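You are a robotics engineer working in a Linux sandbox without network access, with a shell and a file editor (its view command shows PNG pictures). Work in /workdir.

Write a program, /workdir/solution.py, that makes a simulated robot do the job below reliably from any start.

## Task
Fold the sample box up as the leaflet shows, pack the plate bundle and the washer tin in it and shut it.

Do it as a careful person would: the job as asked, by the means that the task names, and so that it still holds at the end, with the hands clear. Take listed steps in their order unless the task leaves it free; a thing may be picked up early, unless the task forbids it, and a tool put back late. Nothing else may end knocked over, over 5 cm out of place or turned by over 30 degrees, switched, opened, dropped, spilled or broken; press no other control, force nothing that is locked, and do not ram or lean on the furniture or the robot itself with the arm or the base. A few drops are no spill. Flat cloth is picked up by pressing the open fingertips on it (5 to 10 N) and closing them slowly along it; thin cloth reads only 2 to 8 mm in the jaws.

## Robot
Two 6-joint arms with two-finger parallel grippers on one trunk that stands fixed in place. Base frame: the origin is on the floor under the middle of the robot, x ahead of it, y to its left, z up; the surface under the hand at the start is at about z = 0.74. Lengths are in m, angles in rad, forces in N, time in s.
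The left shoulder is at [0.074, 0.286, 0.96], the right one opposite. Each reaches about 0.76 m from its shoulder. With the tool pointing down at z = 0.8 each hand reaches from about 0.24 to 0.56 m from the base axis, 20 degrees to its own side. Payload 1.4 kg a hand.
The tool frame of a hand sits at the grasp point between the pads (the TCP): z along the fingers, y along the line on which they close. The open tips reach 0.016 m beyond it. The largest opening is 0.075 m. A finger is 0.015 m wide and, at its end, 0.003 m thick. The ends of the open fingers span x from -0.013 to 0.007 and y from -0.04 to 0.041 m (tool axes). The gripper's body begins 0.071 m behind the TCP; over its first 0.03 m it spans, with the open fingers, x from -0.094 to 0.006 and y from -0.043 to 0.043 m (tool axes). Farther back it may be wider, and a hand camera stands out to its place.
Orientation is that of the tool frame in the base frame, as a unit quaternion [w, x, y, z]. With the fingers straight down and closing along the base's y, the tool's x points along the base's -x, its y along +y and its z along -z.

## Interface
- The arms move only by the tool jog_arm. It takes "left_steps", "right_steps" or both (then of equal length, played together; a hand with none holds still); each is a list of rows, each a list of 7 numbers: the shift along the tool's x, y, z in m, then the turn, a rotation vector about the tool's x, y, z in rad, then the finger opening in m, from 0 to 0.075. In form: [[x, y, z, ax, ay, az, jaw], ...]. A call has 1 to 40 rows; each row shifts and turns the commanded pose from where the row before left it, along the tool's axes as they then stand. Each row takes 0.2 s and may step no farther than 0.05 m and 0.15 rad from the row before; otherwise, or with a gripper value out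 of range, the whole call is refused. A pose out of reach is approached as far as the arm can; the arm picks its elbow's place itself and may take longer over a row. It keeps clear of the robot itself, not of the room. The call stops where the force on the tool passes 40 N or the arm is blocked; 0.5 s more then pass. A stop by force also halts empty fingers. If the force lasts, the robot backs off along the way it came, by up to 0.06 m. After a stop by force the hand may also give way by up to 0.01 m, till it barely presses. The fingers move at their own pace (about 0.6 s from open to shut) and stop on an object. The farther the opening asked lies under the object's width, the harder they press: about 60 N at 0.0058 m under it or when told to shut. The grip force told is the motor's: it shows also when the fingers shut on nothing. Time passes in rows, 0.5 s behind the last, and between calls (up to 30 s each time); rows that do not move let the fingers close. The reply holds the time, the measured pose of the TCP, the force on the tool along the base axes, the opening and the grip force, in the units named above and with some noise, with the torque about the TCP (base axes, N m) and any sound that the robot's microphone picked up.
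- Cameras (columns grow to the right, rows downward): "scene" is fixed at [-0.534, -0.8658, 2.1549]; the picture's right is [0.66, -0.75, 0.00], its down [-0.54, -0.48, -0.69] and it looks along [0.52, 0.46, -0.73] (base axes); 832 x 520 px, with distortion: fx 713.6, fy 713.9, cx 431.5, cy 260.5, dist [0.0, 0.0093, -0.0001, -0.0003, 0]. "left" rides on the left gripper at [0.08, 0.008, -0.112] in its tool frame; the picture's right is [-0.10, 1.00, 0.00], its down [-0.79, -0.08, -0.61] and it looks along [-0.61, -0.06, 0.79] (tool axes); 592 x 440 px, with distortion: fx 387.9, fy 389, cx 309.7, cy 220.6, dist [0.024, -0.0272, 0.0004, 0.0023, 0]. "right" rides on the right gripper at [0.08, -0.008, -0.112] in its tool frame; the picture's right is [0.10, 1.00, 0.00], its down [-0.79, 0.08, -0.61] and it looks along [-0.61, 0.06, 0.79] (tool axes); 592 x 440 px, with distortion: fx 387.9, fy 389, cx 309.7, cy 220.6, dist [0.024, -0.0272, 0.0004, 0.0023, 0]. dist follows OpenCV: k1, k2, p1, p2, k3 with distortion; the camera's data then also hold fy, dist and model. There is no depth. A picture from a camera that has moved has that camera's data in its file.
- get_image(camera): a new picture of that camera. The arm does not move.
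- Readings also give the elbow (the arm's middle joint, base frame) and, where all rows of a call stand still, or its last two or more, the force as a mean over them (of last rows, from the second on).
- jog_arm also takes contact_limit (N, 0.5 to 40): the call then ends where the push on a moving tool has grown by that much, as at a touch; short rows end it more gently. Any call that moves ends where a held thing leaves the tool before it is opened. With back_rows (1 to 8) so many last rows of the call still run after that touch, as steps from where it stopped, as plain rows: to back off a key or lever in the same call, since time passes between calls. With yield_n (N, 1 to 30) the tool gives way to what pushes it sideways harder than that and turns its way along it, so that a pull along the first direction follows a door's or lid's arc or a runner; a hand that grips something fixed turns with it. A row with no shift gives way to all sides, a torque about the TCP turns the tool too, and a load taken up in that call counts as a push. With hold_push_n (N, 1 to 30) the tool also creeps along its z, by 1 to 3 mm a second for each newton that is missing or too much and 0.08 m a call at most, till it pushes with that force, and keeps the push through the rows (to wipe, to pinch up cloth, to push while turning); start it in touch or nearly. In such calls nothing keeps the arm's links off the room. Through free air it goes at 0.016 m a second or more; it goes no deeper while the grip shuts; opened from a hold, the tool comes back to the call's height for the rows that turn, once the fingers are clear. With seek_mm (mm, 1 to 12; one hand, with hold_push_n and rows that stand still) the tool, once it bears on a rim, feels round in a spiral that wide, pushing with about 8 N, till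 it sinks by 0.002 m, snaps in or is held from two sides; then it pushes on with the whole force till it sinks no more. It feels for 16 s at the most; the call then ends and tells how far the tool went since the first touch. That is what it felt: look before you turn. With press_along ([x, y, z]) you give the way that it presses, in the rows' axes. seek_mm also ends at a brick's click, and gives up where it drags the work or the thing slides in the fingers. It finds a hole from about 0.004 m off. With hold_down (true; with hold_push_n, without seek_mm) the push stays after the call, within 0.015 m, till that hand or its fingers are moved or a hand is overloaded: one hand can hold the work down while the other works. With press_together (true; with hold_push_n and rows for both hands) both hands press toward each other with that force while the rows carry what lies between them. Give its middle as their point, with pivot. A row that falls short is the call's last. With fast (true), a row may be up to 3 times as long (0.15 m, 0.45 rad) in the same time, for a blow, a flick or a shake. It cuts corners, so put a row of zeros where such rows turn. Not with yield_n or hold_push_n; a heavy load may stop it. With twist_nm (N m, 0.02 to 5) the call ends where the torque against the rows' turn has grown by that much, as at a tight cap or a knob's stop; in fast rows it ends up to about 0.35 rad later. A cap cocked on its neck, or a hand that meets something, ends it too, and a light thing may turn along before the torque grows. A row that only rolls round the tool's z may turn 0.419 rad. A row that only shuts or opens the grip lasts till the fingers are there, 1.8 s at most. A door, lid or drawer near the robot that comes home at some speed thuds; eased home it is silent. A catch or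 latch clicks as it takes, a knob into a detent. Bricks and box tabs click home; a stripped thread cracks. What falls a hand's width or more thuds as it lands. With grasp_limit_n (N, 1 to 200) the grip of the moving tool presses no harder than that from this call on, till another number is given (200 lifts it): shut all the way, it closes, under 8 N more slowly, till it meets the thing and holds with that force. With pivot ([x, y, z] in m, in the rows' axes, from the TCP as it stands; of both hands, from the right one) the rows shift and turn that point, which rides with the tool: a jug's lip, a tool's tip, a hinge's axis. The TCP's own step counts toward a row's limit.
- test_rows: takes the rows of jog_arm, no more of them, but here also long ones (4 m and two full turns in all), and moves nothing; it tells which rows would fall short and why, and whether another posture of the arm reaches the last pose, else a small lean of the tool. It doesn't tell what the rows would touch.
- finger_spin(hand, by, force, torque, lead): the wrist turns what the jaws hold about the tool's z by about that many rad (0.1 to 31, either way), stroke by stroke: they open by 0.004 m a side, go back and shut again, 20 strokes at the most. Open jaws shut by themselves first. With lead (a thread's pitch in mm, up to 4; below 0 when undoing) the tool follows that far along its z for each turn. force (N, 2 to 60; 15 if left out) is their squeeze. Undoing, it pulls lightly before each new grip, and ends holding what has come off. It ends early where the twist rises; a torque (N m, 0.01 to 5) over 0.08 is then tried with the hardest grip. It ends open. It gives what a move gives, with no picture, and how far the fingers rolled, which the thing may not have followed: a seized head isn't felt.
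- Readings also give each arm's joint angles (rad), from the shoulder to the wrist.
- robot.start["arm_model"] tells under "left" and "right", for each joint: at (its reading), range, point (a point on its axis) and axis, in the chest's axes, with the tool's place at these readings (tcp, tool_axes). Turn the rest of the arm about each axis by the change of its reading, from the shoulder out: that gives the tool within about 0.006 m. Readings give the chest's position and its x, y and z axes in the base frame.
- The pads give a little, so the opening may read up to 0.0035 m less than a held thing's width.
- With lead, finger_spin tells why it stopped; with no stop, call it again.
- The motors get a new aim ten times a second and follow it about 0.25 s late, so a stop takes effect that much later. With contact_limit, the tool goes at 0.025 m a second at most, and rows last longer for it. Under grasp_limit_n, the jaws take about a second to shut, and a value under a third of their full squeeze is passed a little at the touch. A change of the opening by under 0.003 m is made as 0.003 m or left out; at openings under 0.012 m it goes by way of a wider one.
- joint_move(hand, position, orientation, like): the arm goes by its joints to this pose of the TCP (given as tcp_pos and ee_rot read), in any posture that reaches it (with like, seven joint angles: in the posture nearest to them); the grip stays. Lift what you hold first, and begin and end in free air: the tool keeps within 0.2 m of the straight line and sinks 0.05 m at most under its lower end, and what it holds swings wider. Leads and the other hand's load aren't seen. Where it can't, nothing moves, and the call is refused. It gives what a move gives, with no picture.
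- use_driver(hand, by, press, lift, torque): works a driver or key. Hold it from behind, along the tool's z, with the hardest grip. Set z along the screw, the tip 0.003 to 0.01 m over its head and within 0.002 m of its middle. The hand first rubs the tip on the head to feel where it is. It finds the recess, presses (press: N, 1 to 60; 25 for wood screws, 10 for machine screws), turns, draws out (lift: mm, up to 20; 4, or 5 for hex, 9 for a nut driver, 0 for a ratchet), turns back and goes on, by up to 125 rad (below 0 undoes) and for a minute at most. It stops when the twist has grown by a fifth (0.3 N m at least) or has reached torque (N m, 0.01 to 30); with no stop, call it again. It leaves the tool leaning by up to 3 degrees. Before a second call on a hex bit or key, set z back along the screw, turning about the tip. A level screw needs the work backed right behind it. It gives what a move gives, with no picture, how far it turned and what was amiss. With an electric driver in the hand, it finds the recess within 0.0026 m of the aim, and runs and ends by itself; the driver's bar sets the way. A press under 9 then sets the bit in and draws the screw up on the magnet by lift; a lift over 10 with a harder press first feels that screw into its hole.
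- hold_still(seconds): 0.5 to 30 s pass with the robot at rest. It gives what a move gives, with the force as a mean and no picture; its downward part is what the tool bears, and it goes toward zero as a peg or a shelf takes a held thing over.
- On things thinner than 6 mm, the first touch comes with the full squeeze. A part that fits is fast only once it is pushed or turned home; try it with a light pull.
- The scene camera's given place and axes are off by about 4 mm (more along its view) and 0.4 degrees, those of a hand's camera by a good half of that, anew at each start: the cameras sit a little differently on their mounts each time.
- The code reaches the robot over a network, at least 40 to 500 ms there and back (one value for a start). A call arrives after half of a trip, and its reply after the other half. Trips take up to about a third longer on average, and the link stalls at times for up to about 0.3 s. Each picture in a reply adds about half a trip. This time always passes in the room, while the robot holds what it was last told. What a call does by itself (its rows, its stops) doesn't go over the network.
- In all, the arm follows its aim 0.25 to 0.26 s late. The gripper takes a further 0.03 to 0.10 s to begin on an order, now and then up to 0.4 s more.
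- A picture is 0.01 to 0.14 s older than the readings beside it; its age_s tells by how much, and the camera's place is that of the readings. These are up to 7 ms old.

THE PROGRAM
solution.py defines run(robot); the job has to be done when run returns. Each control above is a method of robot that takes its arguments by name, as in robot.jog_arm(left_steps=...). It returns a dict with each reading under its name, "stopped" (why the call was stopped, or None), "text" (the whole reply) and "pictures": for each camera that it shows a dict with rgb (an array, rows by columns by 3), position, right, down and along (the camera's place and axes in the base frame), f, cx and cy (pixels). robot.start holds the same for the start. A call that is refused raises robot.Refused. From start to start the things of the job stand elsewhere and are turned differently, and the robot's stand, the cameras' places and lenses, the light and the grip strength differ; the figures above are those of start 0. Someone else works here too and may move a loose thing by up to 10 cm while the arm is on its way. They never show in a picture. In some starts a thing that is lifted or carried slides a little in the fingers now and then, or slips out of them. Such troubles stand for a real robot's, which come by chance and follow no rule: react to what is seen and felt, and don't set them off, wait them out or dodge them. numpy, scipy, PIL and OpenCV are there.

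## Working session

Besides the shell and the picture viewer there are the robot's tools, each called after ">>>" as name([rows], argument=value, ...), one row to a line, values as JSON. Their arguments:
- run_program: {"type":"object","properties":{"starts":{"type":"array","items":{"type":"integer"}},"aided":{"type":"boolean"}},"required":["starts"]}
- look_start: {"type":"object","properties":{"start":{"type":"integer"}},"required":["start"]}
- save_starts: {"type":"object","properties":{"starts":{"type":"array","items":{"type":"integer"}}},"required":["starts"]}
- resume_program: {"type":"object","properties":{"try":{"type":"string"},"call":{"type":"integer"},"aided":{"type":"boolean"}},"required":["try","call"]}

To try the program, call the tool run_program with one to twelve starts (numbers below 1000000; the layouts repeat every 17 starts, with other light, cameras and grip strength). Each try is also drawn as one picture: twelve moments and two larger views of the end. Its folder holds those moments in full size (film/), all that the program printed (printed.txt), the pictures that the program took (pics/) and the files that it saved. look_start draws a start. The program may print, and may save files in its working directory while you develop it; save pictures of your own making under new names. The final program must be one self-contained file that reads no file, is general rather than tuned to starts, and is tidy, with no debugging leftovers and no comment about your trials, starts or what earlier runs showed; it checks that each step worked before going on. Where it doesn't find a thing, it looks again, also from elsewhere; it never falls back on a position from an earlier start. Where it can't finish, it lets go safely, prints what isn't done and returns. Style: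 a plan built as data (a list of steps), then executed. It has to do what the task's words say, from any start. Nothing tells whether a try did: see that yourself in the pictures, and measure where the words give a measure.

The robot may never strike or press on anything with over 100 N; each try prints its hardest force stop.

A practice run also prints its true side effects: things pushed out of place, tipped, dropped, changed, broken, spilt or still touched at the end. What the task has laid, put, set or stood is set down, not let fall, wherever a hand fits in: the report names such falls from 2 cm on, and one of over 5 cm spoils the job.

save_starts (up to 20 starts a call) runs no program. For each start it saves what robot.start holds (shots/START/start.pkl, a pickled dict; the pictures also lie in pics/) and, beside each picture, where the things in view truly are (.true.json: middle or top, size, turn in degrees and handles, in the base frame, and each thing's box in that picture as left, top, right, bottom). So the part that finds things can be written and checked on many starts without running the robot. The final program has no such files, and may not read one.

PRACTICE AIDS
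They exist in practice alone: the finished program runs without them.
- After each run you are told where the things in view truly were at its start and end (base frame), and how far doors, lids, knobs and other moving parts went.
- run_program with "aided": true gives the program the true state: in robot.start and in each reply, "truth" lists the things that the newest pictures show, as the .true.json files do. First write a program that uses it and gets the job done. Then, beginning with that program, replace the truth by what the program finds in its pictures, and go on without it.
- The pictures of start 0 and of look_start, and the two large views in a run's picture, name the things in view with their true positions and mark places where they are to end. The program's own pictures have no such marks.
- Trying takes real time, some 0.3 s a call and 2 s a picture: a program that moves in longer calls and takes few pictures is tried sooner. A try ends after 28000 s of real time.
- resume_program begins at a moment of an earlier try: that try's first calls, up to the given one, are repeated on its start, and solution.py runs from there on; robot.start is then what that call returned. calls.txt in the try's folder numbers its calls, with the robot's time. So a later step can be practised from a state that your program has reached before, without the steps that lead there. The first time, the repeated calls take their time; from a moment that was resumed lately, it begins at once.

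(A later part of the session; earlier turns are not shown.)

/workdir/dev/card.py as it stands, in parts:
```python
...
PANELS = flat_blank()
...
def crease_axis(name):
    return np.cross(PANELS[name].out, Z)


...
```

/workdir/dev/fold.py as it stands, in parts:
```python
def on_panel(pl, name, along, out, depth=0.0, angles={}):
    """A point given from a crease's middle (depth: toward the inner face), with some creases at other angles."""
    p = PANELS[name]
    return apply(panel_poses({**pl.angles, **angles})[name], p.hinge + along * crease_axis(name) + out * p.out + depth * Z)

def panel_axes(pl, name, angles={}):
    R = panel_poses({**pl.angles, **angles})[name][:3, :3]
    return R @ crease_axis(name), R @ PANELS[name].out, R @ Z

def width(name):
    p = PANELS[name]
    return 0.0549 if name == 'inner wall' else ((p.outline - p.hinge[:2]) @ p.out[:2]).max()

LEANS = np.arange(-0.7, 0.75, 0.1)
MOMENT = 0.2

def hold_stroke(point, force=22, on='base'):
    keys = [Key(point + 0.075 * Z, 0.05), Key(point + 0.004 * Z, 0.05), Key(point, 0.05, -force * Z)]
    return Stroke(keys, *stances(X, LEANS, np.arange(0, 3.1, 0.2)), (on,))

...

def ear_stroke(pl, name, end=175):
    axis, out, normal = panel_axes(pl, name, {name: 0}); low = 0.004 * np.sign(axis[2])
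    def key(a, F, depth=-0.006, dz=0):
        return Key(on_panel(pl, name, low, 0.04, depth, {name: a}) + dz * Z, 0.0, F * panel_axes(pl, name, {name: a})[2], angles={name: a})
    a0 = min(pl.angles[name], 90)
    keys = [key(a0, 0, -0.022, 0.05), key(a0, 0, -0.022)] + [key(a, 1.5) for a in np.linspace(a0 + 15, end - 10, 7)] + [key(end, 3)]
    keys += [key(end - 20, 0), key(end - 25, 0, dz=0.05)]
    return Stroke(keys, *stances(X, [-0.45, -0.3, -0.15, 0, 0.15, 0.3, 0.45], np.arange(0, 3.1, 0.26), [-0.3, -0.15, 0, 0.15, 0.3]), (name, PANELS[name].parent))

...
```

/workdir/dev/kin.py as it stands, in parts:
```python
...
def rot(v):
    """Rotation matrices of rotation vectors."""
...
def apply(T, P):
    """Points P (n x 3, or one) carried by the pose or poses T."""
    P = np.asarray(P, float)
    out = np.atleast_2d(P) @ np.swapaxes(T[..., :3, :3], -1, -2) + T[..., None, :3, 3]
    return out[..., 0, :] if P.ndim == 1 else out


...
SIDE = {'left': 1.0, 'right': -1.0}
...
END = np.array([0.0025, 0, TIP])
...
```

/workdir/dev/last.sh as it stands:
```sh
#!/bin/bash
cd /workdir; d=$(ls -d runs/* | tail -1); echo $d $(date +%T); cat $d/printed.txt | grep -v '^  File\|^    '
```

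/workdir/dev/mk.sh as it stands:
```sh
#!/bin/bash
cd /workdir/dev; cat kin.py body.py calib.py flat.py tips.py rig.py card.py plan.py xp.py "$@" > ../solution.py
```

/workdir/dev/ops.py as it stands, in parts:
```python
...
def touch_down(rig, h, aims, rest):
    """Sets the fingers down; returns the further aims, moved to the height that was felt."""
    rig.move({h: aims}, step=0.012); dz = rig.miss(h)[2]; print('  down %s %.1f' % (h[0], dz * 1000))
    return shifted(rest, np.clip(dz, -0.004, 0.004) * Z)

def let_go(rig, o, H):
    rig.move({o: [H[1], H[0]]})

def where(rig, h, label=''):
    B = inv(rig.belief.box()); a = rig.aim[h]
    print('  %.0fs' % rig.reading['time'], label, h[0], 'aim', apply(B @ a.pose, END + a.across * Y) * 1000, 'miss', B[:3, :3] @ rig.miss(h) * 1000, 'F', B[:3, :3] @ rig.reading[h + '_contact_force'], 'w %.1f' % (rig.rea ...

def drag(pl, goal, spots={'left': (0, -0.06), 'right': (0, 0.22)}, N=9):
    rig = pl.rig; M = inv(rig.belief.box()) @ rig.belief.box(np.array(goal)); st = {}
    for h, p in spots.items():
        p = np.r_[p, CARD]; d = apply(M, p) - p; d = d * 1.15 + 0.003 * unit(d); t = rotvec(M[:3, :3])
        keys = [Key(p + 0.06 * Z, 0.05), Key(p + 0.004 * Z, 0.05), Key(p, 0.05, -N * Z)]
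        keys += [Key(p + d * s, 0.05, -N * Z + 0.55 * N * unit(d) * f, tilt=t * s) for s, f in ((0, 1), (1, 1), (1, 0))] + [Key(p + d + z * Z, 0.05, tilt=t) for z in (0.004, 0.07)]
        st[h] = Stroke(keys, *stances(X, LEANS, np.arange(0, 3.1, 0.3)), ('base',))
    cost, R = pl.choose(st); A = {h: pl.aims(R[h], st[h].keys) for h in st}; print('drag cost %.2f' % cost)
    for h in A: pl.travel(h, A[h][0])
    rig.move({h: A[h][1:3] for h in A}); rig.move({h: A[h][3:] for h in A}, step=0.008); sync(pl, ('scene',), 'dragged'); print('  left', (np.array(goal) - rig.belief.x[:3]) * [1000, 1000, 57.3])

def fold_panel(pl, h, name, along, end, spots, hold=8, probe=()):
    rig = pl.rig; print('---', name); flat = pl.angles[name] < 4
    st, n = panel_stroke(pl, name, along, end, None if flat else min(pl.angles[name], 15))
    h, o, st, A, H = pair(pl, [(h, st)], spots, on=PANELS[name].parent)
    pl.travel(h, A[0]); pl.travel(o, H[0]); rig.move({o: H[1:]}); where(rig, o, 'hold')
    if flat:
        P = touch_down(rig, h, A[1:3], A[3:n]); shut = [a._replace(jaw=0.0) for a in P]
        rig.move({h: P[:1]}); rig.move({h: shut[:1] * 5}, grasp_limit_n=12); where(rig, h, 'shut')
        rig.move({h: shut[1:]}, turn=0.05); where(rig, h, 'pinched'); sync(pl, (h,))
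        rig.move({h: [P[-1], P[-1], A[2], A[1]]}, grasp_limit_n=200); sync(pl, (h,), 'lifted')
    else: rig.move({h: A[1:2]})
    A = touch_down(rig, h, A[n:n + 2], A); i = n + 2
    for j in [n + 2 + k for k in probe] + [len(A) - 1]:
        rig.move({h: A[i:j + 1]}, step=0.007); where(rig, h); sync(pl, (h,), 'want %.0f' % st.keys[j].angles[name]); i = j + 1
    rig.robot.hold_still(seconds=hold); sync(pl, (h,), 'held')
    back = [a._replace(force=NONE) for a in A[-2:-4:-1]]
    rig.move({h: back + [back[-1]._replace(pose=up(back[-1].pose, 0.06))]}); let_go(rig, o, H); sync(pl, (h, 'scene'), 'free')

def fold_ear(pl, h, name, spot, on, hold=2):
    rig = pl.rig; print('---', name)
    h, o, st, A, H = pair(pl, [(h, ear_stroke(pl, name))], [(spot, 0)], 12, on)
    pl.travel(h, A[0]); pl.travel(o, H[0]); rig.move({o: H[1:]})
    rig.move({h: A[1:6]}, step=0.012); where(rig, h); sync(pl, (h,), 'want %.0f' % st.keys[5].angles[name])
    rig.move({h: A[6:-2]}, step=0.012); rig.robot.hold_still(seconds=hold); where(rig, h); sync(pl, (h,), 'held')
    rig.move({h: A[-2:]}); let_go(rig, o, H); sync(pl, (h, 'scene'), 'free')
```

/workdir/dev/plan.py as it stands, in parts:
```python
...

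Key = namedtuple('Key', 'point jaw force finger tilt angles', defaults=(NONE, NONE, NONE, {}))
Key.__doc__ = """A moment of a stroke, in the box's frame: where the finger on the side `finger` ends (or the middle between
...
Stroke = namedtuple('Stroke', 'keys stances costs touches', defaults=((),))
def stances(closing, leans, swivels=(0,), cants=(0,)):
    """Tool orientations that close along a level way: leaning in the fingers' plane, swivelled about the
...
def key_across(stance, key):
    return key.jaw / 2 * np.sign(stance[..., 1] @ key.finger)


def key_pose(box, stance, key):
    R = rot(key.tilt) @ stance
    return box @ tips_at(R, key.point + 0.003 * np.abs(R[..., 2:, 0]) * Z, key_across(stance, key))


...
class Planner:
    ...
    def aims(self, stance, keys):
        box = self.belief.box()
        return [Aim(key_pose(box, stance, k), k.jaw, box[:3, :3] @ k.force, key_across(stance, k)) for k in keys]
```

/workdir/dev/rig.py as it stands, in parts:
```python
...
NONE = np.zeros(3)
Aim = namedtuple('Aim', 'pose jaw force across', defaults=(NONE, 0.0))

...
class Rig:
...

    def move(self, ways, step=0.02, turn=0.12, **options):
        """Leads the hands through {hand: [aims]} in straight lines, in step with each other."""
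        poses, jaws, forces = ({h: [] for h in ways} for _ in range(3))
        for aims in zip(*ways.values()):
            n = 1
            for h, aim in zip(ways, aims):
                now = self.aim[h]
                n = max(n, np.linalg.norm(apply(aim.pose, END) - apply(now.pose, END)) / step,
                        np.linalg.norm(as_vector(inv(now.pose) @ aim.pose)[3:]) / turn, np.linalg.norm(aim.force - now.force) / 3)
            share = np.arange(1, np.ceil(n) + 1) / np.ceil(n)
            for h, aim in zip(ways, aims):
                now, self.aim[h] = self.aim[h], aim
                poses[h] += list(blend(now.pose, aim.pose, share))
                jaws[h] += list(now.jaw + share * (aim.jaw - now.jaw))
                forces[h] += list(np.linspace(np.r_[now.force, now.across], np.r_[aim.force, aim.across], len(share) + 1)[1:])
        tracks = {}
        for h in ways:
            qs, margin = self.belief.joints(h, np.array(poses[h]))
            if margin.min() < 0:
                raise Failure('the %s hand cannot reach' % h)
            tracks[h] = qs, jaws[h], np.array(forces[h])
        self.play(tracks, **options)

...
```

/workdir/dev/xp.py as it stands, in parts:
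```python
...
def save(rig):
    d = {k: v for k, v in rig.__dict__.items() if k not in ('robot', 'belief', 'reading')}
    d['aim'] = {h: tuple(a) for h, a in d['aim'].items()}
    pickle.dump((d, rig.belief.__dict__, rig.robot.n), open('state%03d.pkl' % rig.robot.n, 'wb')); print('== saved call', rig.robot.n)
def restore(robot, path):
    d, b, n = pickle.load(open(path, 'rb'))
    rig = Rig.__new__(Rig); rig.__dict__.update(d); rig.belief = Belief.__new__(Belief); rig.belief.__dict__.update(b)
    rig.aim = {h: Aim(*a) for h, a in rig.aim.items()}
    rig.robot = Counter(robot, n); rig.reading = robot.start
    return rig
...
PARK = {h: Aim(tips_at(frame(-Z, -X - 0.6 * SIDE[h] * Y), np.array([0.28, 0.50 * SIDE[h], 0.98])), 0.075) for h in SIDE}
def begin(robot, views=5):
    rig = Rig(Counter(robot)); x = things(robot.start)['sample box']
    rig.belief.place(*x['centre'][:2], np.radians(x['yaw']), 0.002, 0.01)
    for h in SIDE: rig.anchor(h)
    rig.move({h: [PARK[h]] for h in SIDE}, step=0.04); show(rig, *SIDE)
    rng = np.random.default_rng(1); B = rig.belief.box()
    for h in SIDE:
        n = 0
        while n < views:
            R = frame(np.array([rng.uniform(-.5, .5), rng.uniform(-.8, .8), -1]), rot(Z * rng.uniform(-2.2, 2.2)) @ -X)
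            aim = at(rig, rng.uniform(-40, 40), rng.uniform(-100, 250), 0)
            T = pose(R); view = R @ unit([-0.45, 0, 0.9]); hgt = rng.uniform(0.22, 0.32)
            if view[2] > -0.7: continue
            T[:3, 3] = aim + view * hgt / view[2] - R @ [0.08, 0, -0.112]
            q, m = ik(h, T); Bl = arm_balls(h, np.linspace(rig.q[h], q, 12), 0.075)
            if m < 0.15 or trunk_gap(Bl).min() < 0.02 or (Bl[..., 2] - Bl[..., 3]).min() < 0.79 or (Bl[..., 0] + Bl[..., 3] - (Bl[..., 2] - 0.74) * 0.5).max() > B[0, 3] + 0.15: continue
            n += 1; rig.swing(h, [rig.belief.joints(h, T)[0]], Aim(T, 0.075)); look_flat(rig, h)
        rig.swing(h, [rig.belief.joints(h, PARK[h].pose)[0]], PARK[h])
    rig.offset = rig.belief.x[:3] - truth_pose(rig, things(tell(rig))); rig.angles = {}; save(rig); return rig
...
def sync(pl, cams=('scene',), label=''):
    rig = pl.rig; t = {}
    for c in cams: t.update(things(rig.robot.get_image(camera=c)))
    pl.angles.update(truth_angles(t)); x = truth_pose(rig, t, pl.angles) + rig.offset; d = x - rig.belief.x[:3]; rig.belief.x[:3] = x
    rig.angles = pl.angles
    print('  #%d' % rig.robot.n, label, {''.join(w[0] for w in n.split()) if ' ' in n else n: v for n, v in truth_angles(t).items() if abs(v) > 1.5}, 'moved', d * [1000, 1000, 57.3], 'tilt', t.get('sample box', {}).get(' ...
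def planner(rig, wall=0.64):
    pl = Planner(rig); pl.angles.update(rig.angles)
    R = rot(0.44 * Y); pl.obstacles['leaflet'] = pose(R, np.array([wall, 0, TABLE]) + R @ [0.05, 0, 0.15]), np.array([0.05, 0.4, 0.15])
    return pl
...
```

View /workdir/v/m.png

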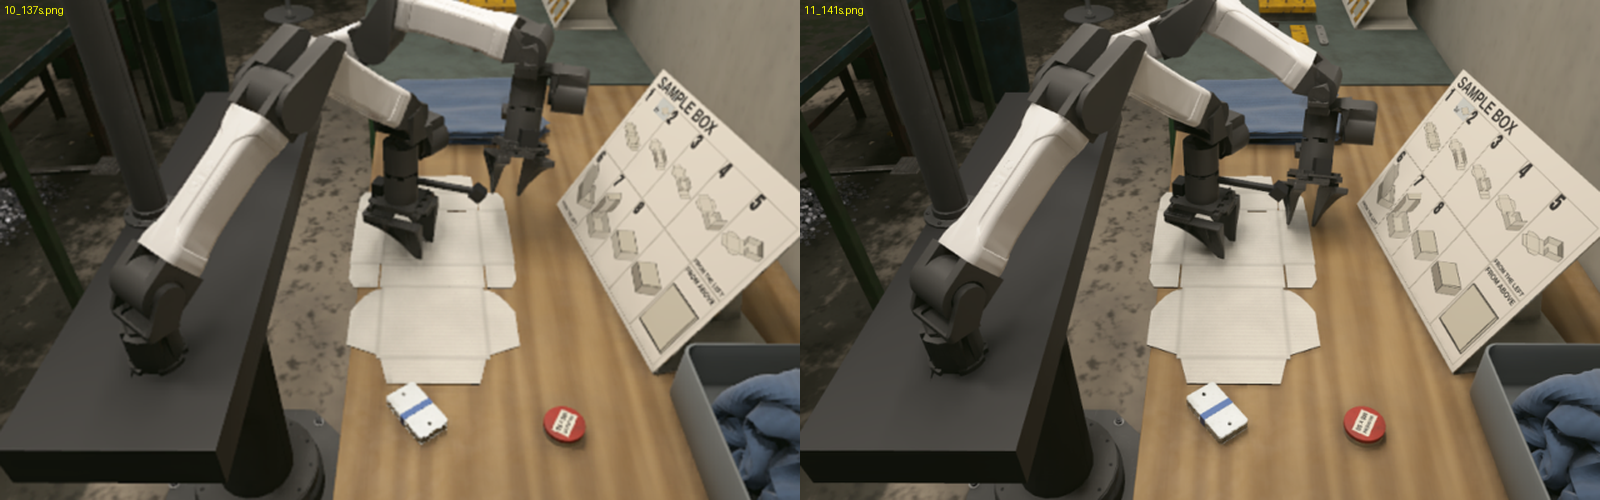

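```bash
cd /workdir/dev
python3 - <<'EOF'
s=open('rig.py').read()
s=s.replace("Aim = namedtuple('Aim', 'pose jaw force across', defaults=(NONE, 0.0))","Aim = namedtuple('Aim', 'pose jaw force across step', defaults=(NONE, 0.0, 0.02))")
s=s.replace("def move(self, ways, step=0.02, turn=0.12, **options):","def move(self, ways, turn=0.12, **options):")
s=s.replace("apply(now.pose, END)) / step,","apply(now.pose, END)) / aim.step,")
open('rig.py','w').write(s)
s=open('plan.py').read()
s=s.replace("'point jaw force finger tilt angles', defaults=(NONE, NONE, NONE, {})","'point jaw force finger tilt angles step', defaults=(NONE, NONE, NONE, {}, 0.02)")
s=s.replace("key.point + 0.003 * np.abs(R[..., 2:, 0]) * Z","key.point + np.maximum(0.008 * R[..., 2:, 0], -0.002 * R[..., 2:, 0]) * Z")
s=s.replace("key_across(stance, k)) for k in keys]","key_across(stance, k), k.step) for k in keys]")
open('plan.py','w').write(s)
s=open('xp.py').read()
s=s.replace("rig.move({h: [PARK[h]] for h in SIDE}, step=0.04)","rig.move({h: [PARK[h]._replace(step=0.04)] for h in SIDE})")
open('xp.py','w').write(s)
s=open('fold.py').read()
a=s.index('def hold_stroke'); b=s.index('def ear_stroke')
s=s[:a]+'''SLOW = 0.0035

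def landing(key, height=0.07):
    """Keys that set the fingers down gently at a key."""
    free = key._replace(force=NONE)
    return [free._replace(point=key.point + height * Z), free._replace(point=key.point + 0.01 * Z), free._replace(step=SLOW), key]

def hold_stroke(point, force=22, on='base'):
    return Stroke(landing(Key(point, 0.05, -force * Z)), *stances(X, LEANS, np.arange(0, 3.1, 0.2)), (on,))

def lift_keys(pl, name, along, shape, end, push, lift, lean, jaw, side):
    axis, out = crease_axis(name), PANELS[name].out; L = width(name)
    def key(a, r, force, step=0.005):
        return Key(on_panel(pl, name, along, r, -0.0015, shape(a)), jaw, force, side * out, -lean * axis, shape(a), step)
    keys = landing(key(0, L + 0.009, -3 * Z, 0.02)) + [key(0, L, -2 * Z - push * out)]
    for a in np.linspace(0, end, 4)[1:]:
        _, o, n = panel_axes(pl, name, shape(a))
        keys.append(key(a, L, -push * o + lift * min(1, a / end * 2.5) * n))
    return keys + [key(end, L + 0.002, NONE), key(end / 2, L + 0.012, NONE, 0.012), keys[1]]

def sweep_keys(pl, name, along, shape, angles, lift, lean, jaws, side):
    axis, out = crease_axis(name), PANELS[name].out; L = width(name); keys = []
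    for i, a in enumerate(angles):
        _, o, n = panel_axes(pl, name, shape(a)); slope = np.arctan2(o[2], o @ out) % (2 * np.pi)
        edge = on_panel(pl, name, along, L, -0.0015, shape(a))
        tilt = np.interp(slope, [1.6, 2.2], [lean, 0])
        overlap = np.interp(slope, [1.1, 1.6], [0.005, 0.012])
        way = -o if slope + tilt > np.pi / 2 else rot(-tilt * axis) @ -Z
        push = min(7, lift / np.tan(min(slope + 0.35, np.pi / 2)))
        key = Key(edge + overlap * way, np.interp(a, *jaws), -push * o + lift * n, side * out, -tilt * axis, shape(a), 0.007)
        if i == 0:
            low = key.point * [1, 1, 0]
            keys += landing(key._replace(point=low + 0.012 * out, force=-3 * Z, step=0.02))
            key = key._replace(point=low, force=-2 * Z - 5 * out, step=0.005)
        keys.append(key)
    return keys

def panel_stroke(pl, name, along, end, start=None):
    shape = lambda a: {name: a}; T = MOMENT / width(name)
    keys = sweep_keys(pl, name, along, shape, [start or 6] + list(np.linspace(20, end, 9)), T, 0.2, ([70, 125], [0.045, 0.02]), 1)
    first = lift_keys(pl, name, along, shape, 36, 8.5, T, 0.15, 0.045, 1)
    return Stroke(first + keys[1:], *stances(PANELS[name].out, LEANS, (-0.1, 0, 0.1)), (name, PANELS[name].parent)), len(first)

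'''+s[b:]
s=s.replace("0.0, F * panel_axes(pl, name, {name: a})[2], angles={name: a})","0.0, F * panel_axes(pl, name, {name: a})[2], angles={name: a}, step=0.012)")
open('fold.py','w').write(s)
s=open('ops.py').read()
s=s.replace("rig.move({h: aims}, step=0.012)","rig.move({h: aims})").replace("rig.move({o: [H[1], H[0]]})","rig.move({o: [H[2], H[0]]})")
s=s.replace("keys = [Key(p + 0.06 * Z, 0.05), Key(p + 0.004 * Z, 0.05), Key(p, 0.05, -N * Z)]","keys = landing(Key(p, 0.05, -N * Z))").replace("tilt=t * s)","tilt=t * s, step=0.008)")
s=s.replace("rig.move({h: A[h][1:3] for h in A}); rig.move({h: A[h][3:] for h in A}, step=0.008)","rig.move({h: A[h][1:4] for h in A}); rig.move({h: A[h][4:] for h in A})")
a=s.index("    if flat:\n"); b=s.index("    rig.robot.hold_still(seconds=hold); sync(pl, (h,), 'held')\n    back")
s=s[:a]+'''    if flat:
        L = touch_down(rig, h, A[1:4], A); rig.move({h: L[4:5]}); where(rig, h, 'edge')
        rig.move({h: L[5:8]}); where(rig, h, 'up'); sync(pl, (h,)); rig.move({h: L[8:n]}); sync(pl, (h,), 'lifted')
    A = touch_down(rig, h, A[n:n + 3], A); i = n + 3
    for j in [n + 3 + k for k in probe] + [len(A) - 1]:
        rig.move({h: A[i:j + 1]}); where(rig, h); sync(pl, (h,), 'want %.0f' % st.keys[j].angles[name]); i = j + 1
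'''+s[b:]
s=s.replace(", step=0.012)",")")
open('ops.py','w').write(s)
EOF
cat > e23.py <<'EOF'
def run(robot):
    rig = restore(robot, '/workdir/runs/029_start11/state031.pkl'); pl = planner(rig, 0.66)
    fold_panel(pl, 'left', 'left side', -0.03, 142, [((0.01, 0.04, 0.003), 0)], probe=(0, 2, 5)); save(rig)
    fold_panel(pl, 'left', 'right side', 0.03, 142, [((-0.01, 0.04, 0.003), 0)], probe=(0, 2, 5)); save(rig)
    assert min(pl.angles['left side'], pl.angles['right side']) > 60
    for n in ('left front ear', 'right front ear'): fold_ear(pl, 'left', n, (0, 0.11, 0.003), 'back wall')
    for n in ('left back ear', 'right back ear'): fold_ear(pl, 'right', n, (0, -0.11, 0.003), 'front wall')
    save(rig)
EOF
./mk.sh fold.py ops.py e23.py
```

```text
(no output)
```

>>> resume_program(try="029_start11", call=31, aided=true)

```text
start 11: the program crashed; ended at 192 s after 48 calls; force stops 0; side effects: none; picture: runs/031_start11/film.png
truly, at the start (base frame, m): sample box middle [0.434, 0.087, 0.741], turned -180.0 degrees; plate bundle middle [0.375, -0.301, 0.748], turned -54.0 degrees; sample box inside top [0.434, 0.085, 0.743], turned -180.0 degrees; washer tin middle [0.567, -0.323, 0.748], turned -119.0 degrees; folded work shirt middle [0.49, 0.546, 0.769], turned -89.0 degrees; sample box inner wall middle [0.434, 0.257, 0.741], turned to -0.0 degrees (shut 90.0, open 0.0); sample box right front ear middle [0.32, 0.194, 0.741], turned to -0.0 degrees (shut 90.0, open 0.0); folded work shirt middle [0.507, 0.551, 0.749], turned -91.0 degrees; sample box wall top middle [0.434, 0.227, 0.741], turned to -0.0 degrees (shut 90.0, open 0.0); sample box front wall middle [0.434, 0.196, 0.741], turned to -0.0 degrees (shut 90.0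, open 0.0); top tool cabinet drawer middle [-0.1, -0.717, 0.872], slid to 0.0 (shut 0.0, open 0.375); sample box lid flap middle [0.435, -0.226, 0.741], turned to 0.0 degrees (shut 90.0, open 0.0); sample box right side middle [0.32, 0.087, 0.741], turned to -0.0 degrees (shut 90.0, open 0.0); sample box left front ear middle [0.548, 0.195, 0.741], turned to -0.0 degrees (shut 90.0, open 0.0); second tool cabinet drawer middle [-0.1, -0.717, 0.779], slid to 0.0 (shut 0.0, open 0.375); sample box right lid wing middle [0.331, -0.13, 0.741], turned to 0.0 degrees (shut 90.0, open 0.0)
truly, at the end (base frame, m): sample box middle [0.406, 0.087, 0.741], turned 178.0 degrees; plate bundle middle [0.375, -0.301, 0.748], turned -54.0 degrees; sample box inside top [0.406, 0.086, 0.743], turned 178.0 degrees; washer tin middle [0.567, -0.323, 0.748], turned -119.0 degrees; sample box right side middle [0.315, 0.09, 0.769], turned to 80.3 degrees (shut 90.0, open 0.0); sample box back wall middle [0.403, -0.022, 0.742], turned to 0.1 degrees (shut 90.0, open 0.0); sample box right front ear middle [0.318, 0.197, 0.769], turned to -1.2 degrees (shut 90.0, open 0.0); sample box right back ear middle [0.312, -0.018, 0.769], turned to -1.2 degrees (shut 90.0, open 0.0); sample box left side middle [0.521, 0.084, 0.742], turned to 0.2 degrees (shut 90.0, open 0.0); sample box front wall middle [0.409, 0.196, 0.742], turned to 0.0 degrees (shut 90.0, open 0.0); sample box left back ear middle [0.517, -0.023, 0.742], turned to 0.1 degrees (shut 90.0, open 0.0); sample box wall top middle [0.41, 0.227, 0.742], turned to -0.0 degrees (shut 90.0, open 0.0); sample box inner wall middle [0.411, 0.258, 0.742], turned to -0.0 degrees (shut 90.0, open 0.0); sample box lid middle [0.401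, -0.126, 0.742], turned to -0.2 degrees (shut 90.0, open 0.0); sample box left front ear middle [0.523, 0.192, 0.742], turned to 0.0 degrees (shut 90.0, open 0.0); sample box left lid wing middle [0.504, -0.132, 0.742], turned to 0.2 degrees (shut 90.0, open 0.0)
truly, parts that move: sample box inner wall turns from 90 (shut) to 0 (open) degrees: -0 at the start, -0 to -0 on the way, -0 at the end; sample box right front ear turns from 90 (shut) to 0 (open) degrees: -0 at the start, -2.7 to -0 on the way, -1.2 at the end; sample box wall top turns from 90 (shut) to 0 (open) degrees: -0 at the start, -0 to -0 on the way, -0 at the end; sample box front wall turns from 90 (shut) to 0 (open) degrees: -0 at the start, -0 to 0.1 on the way, 0 at the end; top tool cabinet drawer slides from 0 (shut) to 375 (open) mm: 0 at the start, 0 to 0 on the way, 0 at the end; sample box lid flap turns from 90 (shut) to 0 (open) degrees: 0 at the start, 0 to 0.2 on the way, 0.2 at the end; sample box right side turns from 90 (shut) to 0 (open) degrees: -0 at the start, -0 to 135.8 on the way, 80.3 at the end; sample box left front ear turns from 90 (shut) to 0 (open) degrees: -0 at the start, -0 to -0 on the way, 0 at the end
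#40 lifted {} moved [ 0.  0. -0.] tilt 0
  down l 0.2
  110s  l aim [-143.1  -27.8    4.6] miss [3.3 2.4 0.5] F [-6.   0.8  2.1] w 45.2 lag 33mm 7deg
  #43 want 6 {} moved [-0. -0.  0.] tilt 0
  113s  l aim [-134.   -27.9   31.9] miss [23.4  4.4  0.6] F [ 1.6 -0.6  0.7] w 45.1 lag 4mm 0deg
  #45 want 35 {} moved [-0.2  0.   0. ] tilt 0
  117s  l aim [-97.8 -28.4  51.2] miss [23.2  3.  -4. ] F [ 0.2  0.2 -0.3] w 38.9 lag 4mm 1deg
  #47 want 81 {} moved [ 0.2 -0.  -0. ] tilt 0
  120s  l aim [-55.8 -29.   34. ] miss [ 23.6  -6.  -18.1] F [-1.1  0.6 -0.7] w 20.1 lag 2mm 1deg
  #49 want 142 {} moved [0. 0. 0.] tilt 0
  #51 held {} moved [0. 0. 0.] tilt 0
  #55 free {} moved [0. 0. 0.] tilt 0
== saved call 55
--- right side
pair left cost 0.20 [ 0.   0.5 -0.9] [0.  0.9 0.5] hold [-10.  40.   3.] [-0.2  0.  -1. ] [ 1.  -0.2 -0.2] time 3.7
  152s hold r aim [-10.   40.    3.4] miss [-1.   1.2 -0.4] F [ 0.1  0.5 24.6] w 50.0 lag 95mm 13deg
  down l -0.5
  156s edge l aim [141.8 -30.    3.3] miss [ 5.1 -4.2 -1.8] F [14.1 -4.5  9.4] w 45.6 lag 68mm 14deg
  159s up l aim [132.1 -30.   36.1] miss [-0.5 -8.6 -9.6] F [ 8.  -0.9 -0.7] w 45.7 lag 71mm 14deg
  #62  {'rs': 28.0} moved [ 8.  -0.3 -2. ] tilt 0
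  #64 lifted {'rs': 9.6} moved [-0. -0.  0.] tilt 0
  down l -1.1
  165s  l aim [149.7 -25.2   2.7] miss [-6.9 -3.4 -2.3] F [4.1 0.6 1.9] w 45.2 lag 30mm 6deg
  #67 want 6 {'rs': 7.4} moved [ 0.1 -0.   0. ] tilt 0
  168s  l aim [140.6 -25.6  30. ] miss [-7.9 -2.6 -1.2] F [ 1.4  0.8 -4.7] w 45.2 lag 34mm 6deg
  #69 want 35 {'rs': 38.2} moved [ 0.  0. -0.] tilt 0
  171s  l aim [104.3 -26.8  49.3] miss [-1.9 -1.2  0.6] F [ 3.  -0.8  0. ] w 39.8 lag 26mm 5deg
  #71 want 81 {'rs': 78.1} moved [ 0.   0.1 -0.1] tilt 0
  174s  l aim [ 62.5 -28.1  32.1] miss [-0.9  1.1  3.2] F [ 2.6 -0.7  4.6] w 20.7 lag 17mm 4deg
  #73 want 142 {'rs': 135.5, 'rfe': -2.2, 'rbe': -2.2} moved [ 0.1 -0.1  0.1] tilt 0
  #75 held {'rs': 135.8, 'rfe': -2.7, 'rbe': -2.6} moved [-0.  0.  0.] tilt 0
  #79 free {'rs': 80.3} moved [ 0.   0.1 -0. ] tilt 0
== saved call 79
Traceback (most recent call last):
  File "solution.py", line 976, in run
    assert min(pl.angles['left side'], pl.angles['right side']) > 60
           ^^^^^^^^^^^^^^^^^^^^^^^^^^^^^^^^^^^^^^^^^^^^^^^^^^^^^^^^^
AssertionError
```

```bash
/workdir/dev/last.sh | head -52
```

```text
runs/031_start11 22:57:26
--- left side
pair left cost 0.21 [ 0.   0.6 -0.8] [0.  0.8 0.6] hold [10. 40.  3.] [ 0.1 -0.1 -1. ] [ 0.7 -0.7  0.2] time 1.5
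  97s hold r aim [10.  40.   4.6] miss [ 0.4 -0.8  0.5] F [ 1.8  0.7 24.8] w 50.0 lag 97mm 14deg
  down l -0.0
  101s edge l aim [-141.8  -30.     4.4] miss [2.  2.6 1.4] F [-10.   -0.5   1.8] w 45.7 lag 55mm 13deg
  104s up l aim [-132.1  -30.    37.2] miss [ 65.7   1.9 -23.2] F [-2.5 -0.3  0.1] w 45.1 lag 3mm 0deg
  #38  {} moved [-2.1  0.2  0.8] tilt 0
  #40 lifted {} moved [ 0.  0. -0.] tilt 0
  down l 0.2
  110s  l aim [-143.1  -27.8    4.6] miss [3.3 2.4 0.5] F [-6.   0.8  2.1] w 45.2 lag 33mm 7deg
  #43 want 6 {} moved [-0. -0.  0.] tilt 0
  113s  l aim [-134.   -27.9   31.9] miss [23.4  4.4  0.6] F [ 1.6 -0.6  0.7] w 45.1 lag 4mm 0deg
  #45 want 35 {} moved [-0.2  0.   0. ] tilt 0
  117s  l aim [-97.8 -28.4  51.2] miss [23.2  3.  -4. ] F [ 0.2  0.2 -0.3] w 38.9 lag 4mm 1deg
  #47 want 81 {} moved [ 0.2 -0.  -0. ] tilt 0
  120s  l aim [-55.8 -29.   34. ] miss [ 23.6  -6.  -18.1] F [-1.1  0.6 -0.7] w 20.1 lag 2mm 1deg
  #49 want 142 {} moved [0. 0. 0.] tilt 0
  #51 held {} moved [0. 0. 0.] tilt 0
  #55 free {} moved [0. 0. 0.] tilt 0
== saved call 55
--- right side
pair left cost 0.20 [ 0.   0.5 -0.9] [0.  0.9 0.5] hold [-10.  40.   3.] [-0.2  0.  -1. ] [ 1.  -0.2 -0.2] time 3.7
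  152s hold r aim [-10.   40.    3.4] miss [-1.   1.2 -0.4] F [ 0.1  0.5 24.6] w 50.0 lag 95mm 13deg
  down l -0.5
  156s edge l aim [141.8 -30.    3.3] miss [ 5.1 -4.2 -1.8] F [14.1 -4.5  9.4] w 45.6 lag 68mm 14deg
  159s up l aim [132.1 -30.   36.1] miss [-0.5 -8.6 -9.6] F [ 8.  -0.9 -0.7] w 45.7 lag 71mm 14deg
  #62  {'rs': 28.0} moved [ 8.  -0.3 -2. ] tilt 0
  #64 lifted {'rs': 9.6} moved [-0. -0.  0.] tilt 0
  down l -1.1
  165s  l aim [149.7 -25.2   2.7] miss [-6.9 -3.4 -2.3] F [4.1 0.6 1.9] w 45.2 lag 30mm 6deg
  #67 want 6 {'rs': 7.4} moved [ 0.1 -0.   0. ] tilt 0
  168s  l aim [140.6 -25.6  30. ] miss [-7.9 -2.6 -1.2] F [ 1.4  0.8 -4.7] w 45.2 lag 34mm 6deg
  #69 want 35 {'rs': 38.2} moved [ 0.  0. -0.] tilt 0
  171s  l aim [104.3 -26.8  49.3] miss [-1.9 -1.2  0.6] F [ 3.  -0.8  0. ] w 39.8 lag 26mm 5deg
  #71 want 81 {'rs': 78.1} moved [ 0.   0.1 -0.1] tilt 0
  174s  l aim [ 62.5 -28.1  32.1] miss [-0.9  1.1  3.2] F [ 2.6 -0.7  4.6] w 20.7 lag 17mm 4deg
  #73 want 142 {'rs': 135.5, 'rfe': -2.2, 'rbe': -2.2} moved [ 0.1 -0.1  0.1] tilt 0
  #75 held {'rs': 135.8, 'rfe': -2.7, 'rbe': -2.6} moved [-0.  0.  0.] tilt 0
  #79 free {'rs': 80.3} moved [ 0.   0.1 -0. ] tilt 0
== saved call 79
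Traceback (most recent call last):
AssertionError
```

```bash
cd /workdir; ls; ls dev; wc -l dev/*.py; ls runs | tail -8; cat dev/mk.sh
```

```text
dev
geo.py
kin_probe.py
pics
runs
shots
show.py
solution.py
start0
v
base.py
blank.py
body.py
calib.py
camlib.py
card.py
e17.py
e18.py
e19.py
e20.py
e21.py
e22.py
e23.py
fitk.py
flat.py
fold.py
kin.py
last.sh
lg.py
mk.sh
mont.py
off1.py
old
ops.py
ov.py
plan.py
rig.py
tips.py
xp.py
   59 dev/base.py
   88 dev/blank.py
   52 dev/body.py
  108 dev/calib.py
   10 dev/camlib.py
   56 dev/card.py
   15 dev/e17.py
    7 dev/e18.py
   15 dev/e19.py
   12 dev/e20.py
    5 dev/e21.py
   24 dev/e22.py
    8 dev/e23.py
   16 dev/fitk.py
   81 dev/flat.py
  100 dev/fold.py
  128 dev/kin.py
   10 dev/lg.py
   13 dev/mont.py
   23 dev/off1.py
   48 dev/ops.py
   17 dev/ov.py
  135 dev/plan.py
  126 dev/rig.py
   31 dev/tips.py
  106 dev/xp.py
 1293 total
024_start0
025_start11
026_start11
027_start1
028_start1
029_start11
030_start11
031_start11
#!/bin/bash
cd /workdir/dev; cat kin.py body.py calib.py flat.py tips.py rig.py card.py plan.py xp.py "$@" > ../solution.py
```

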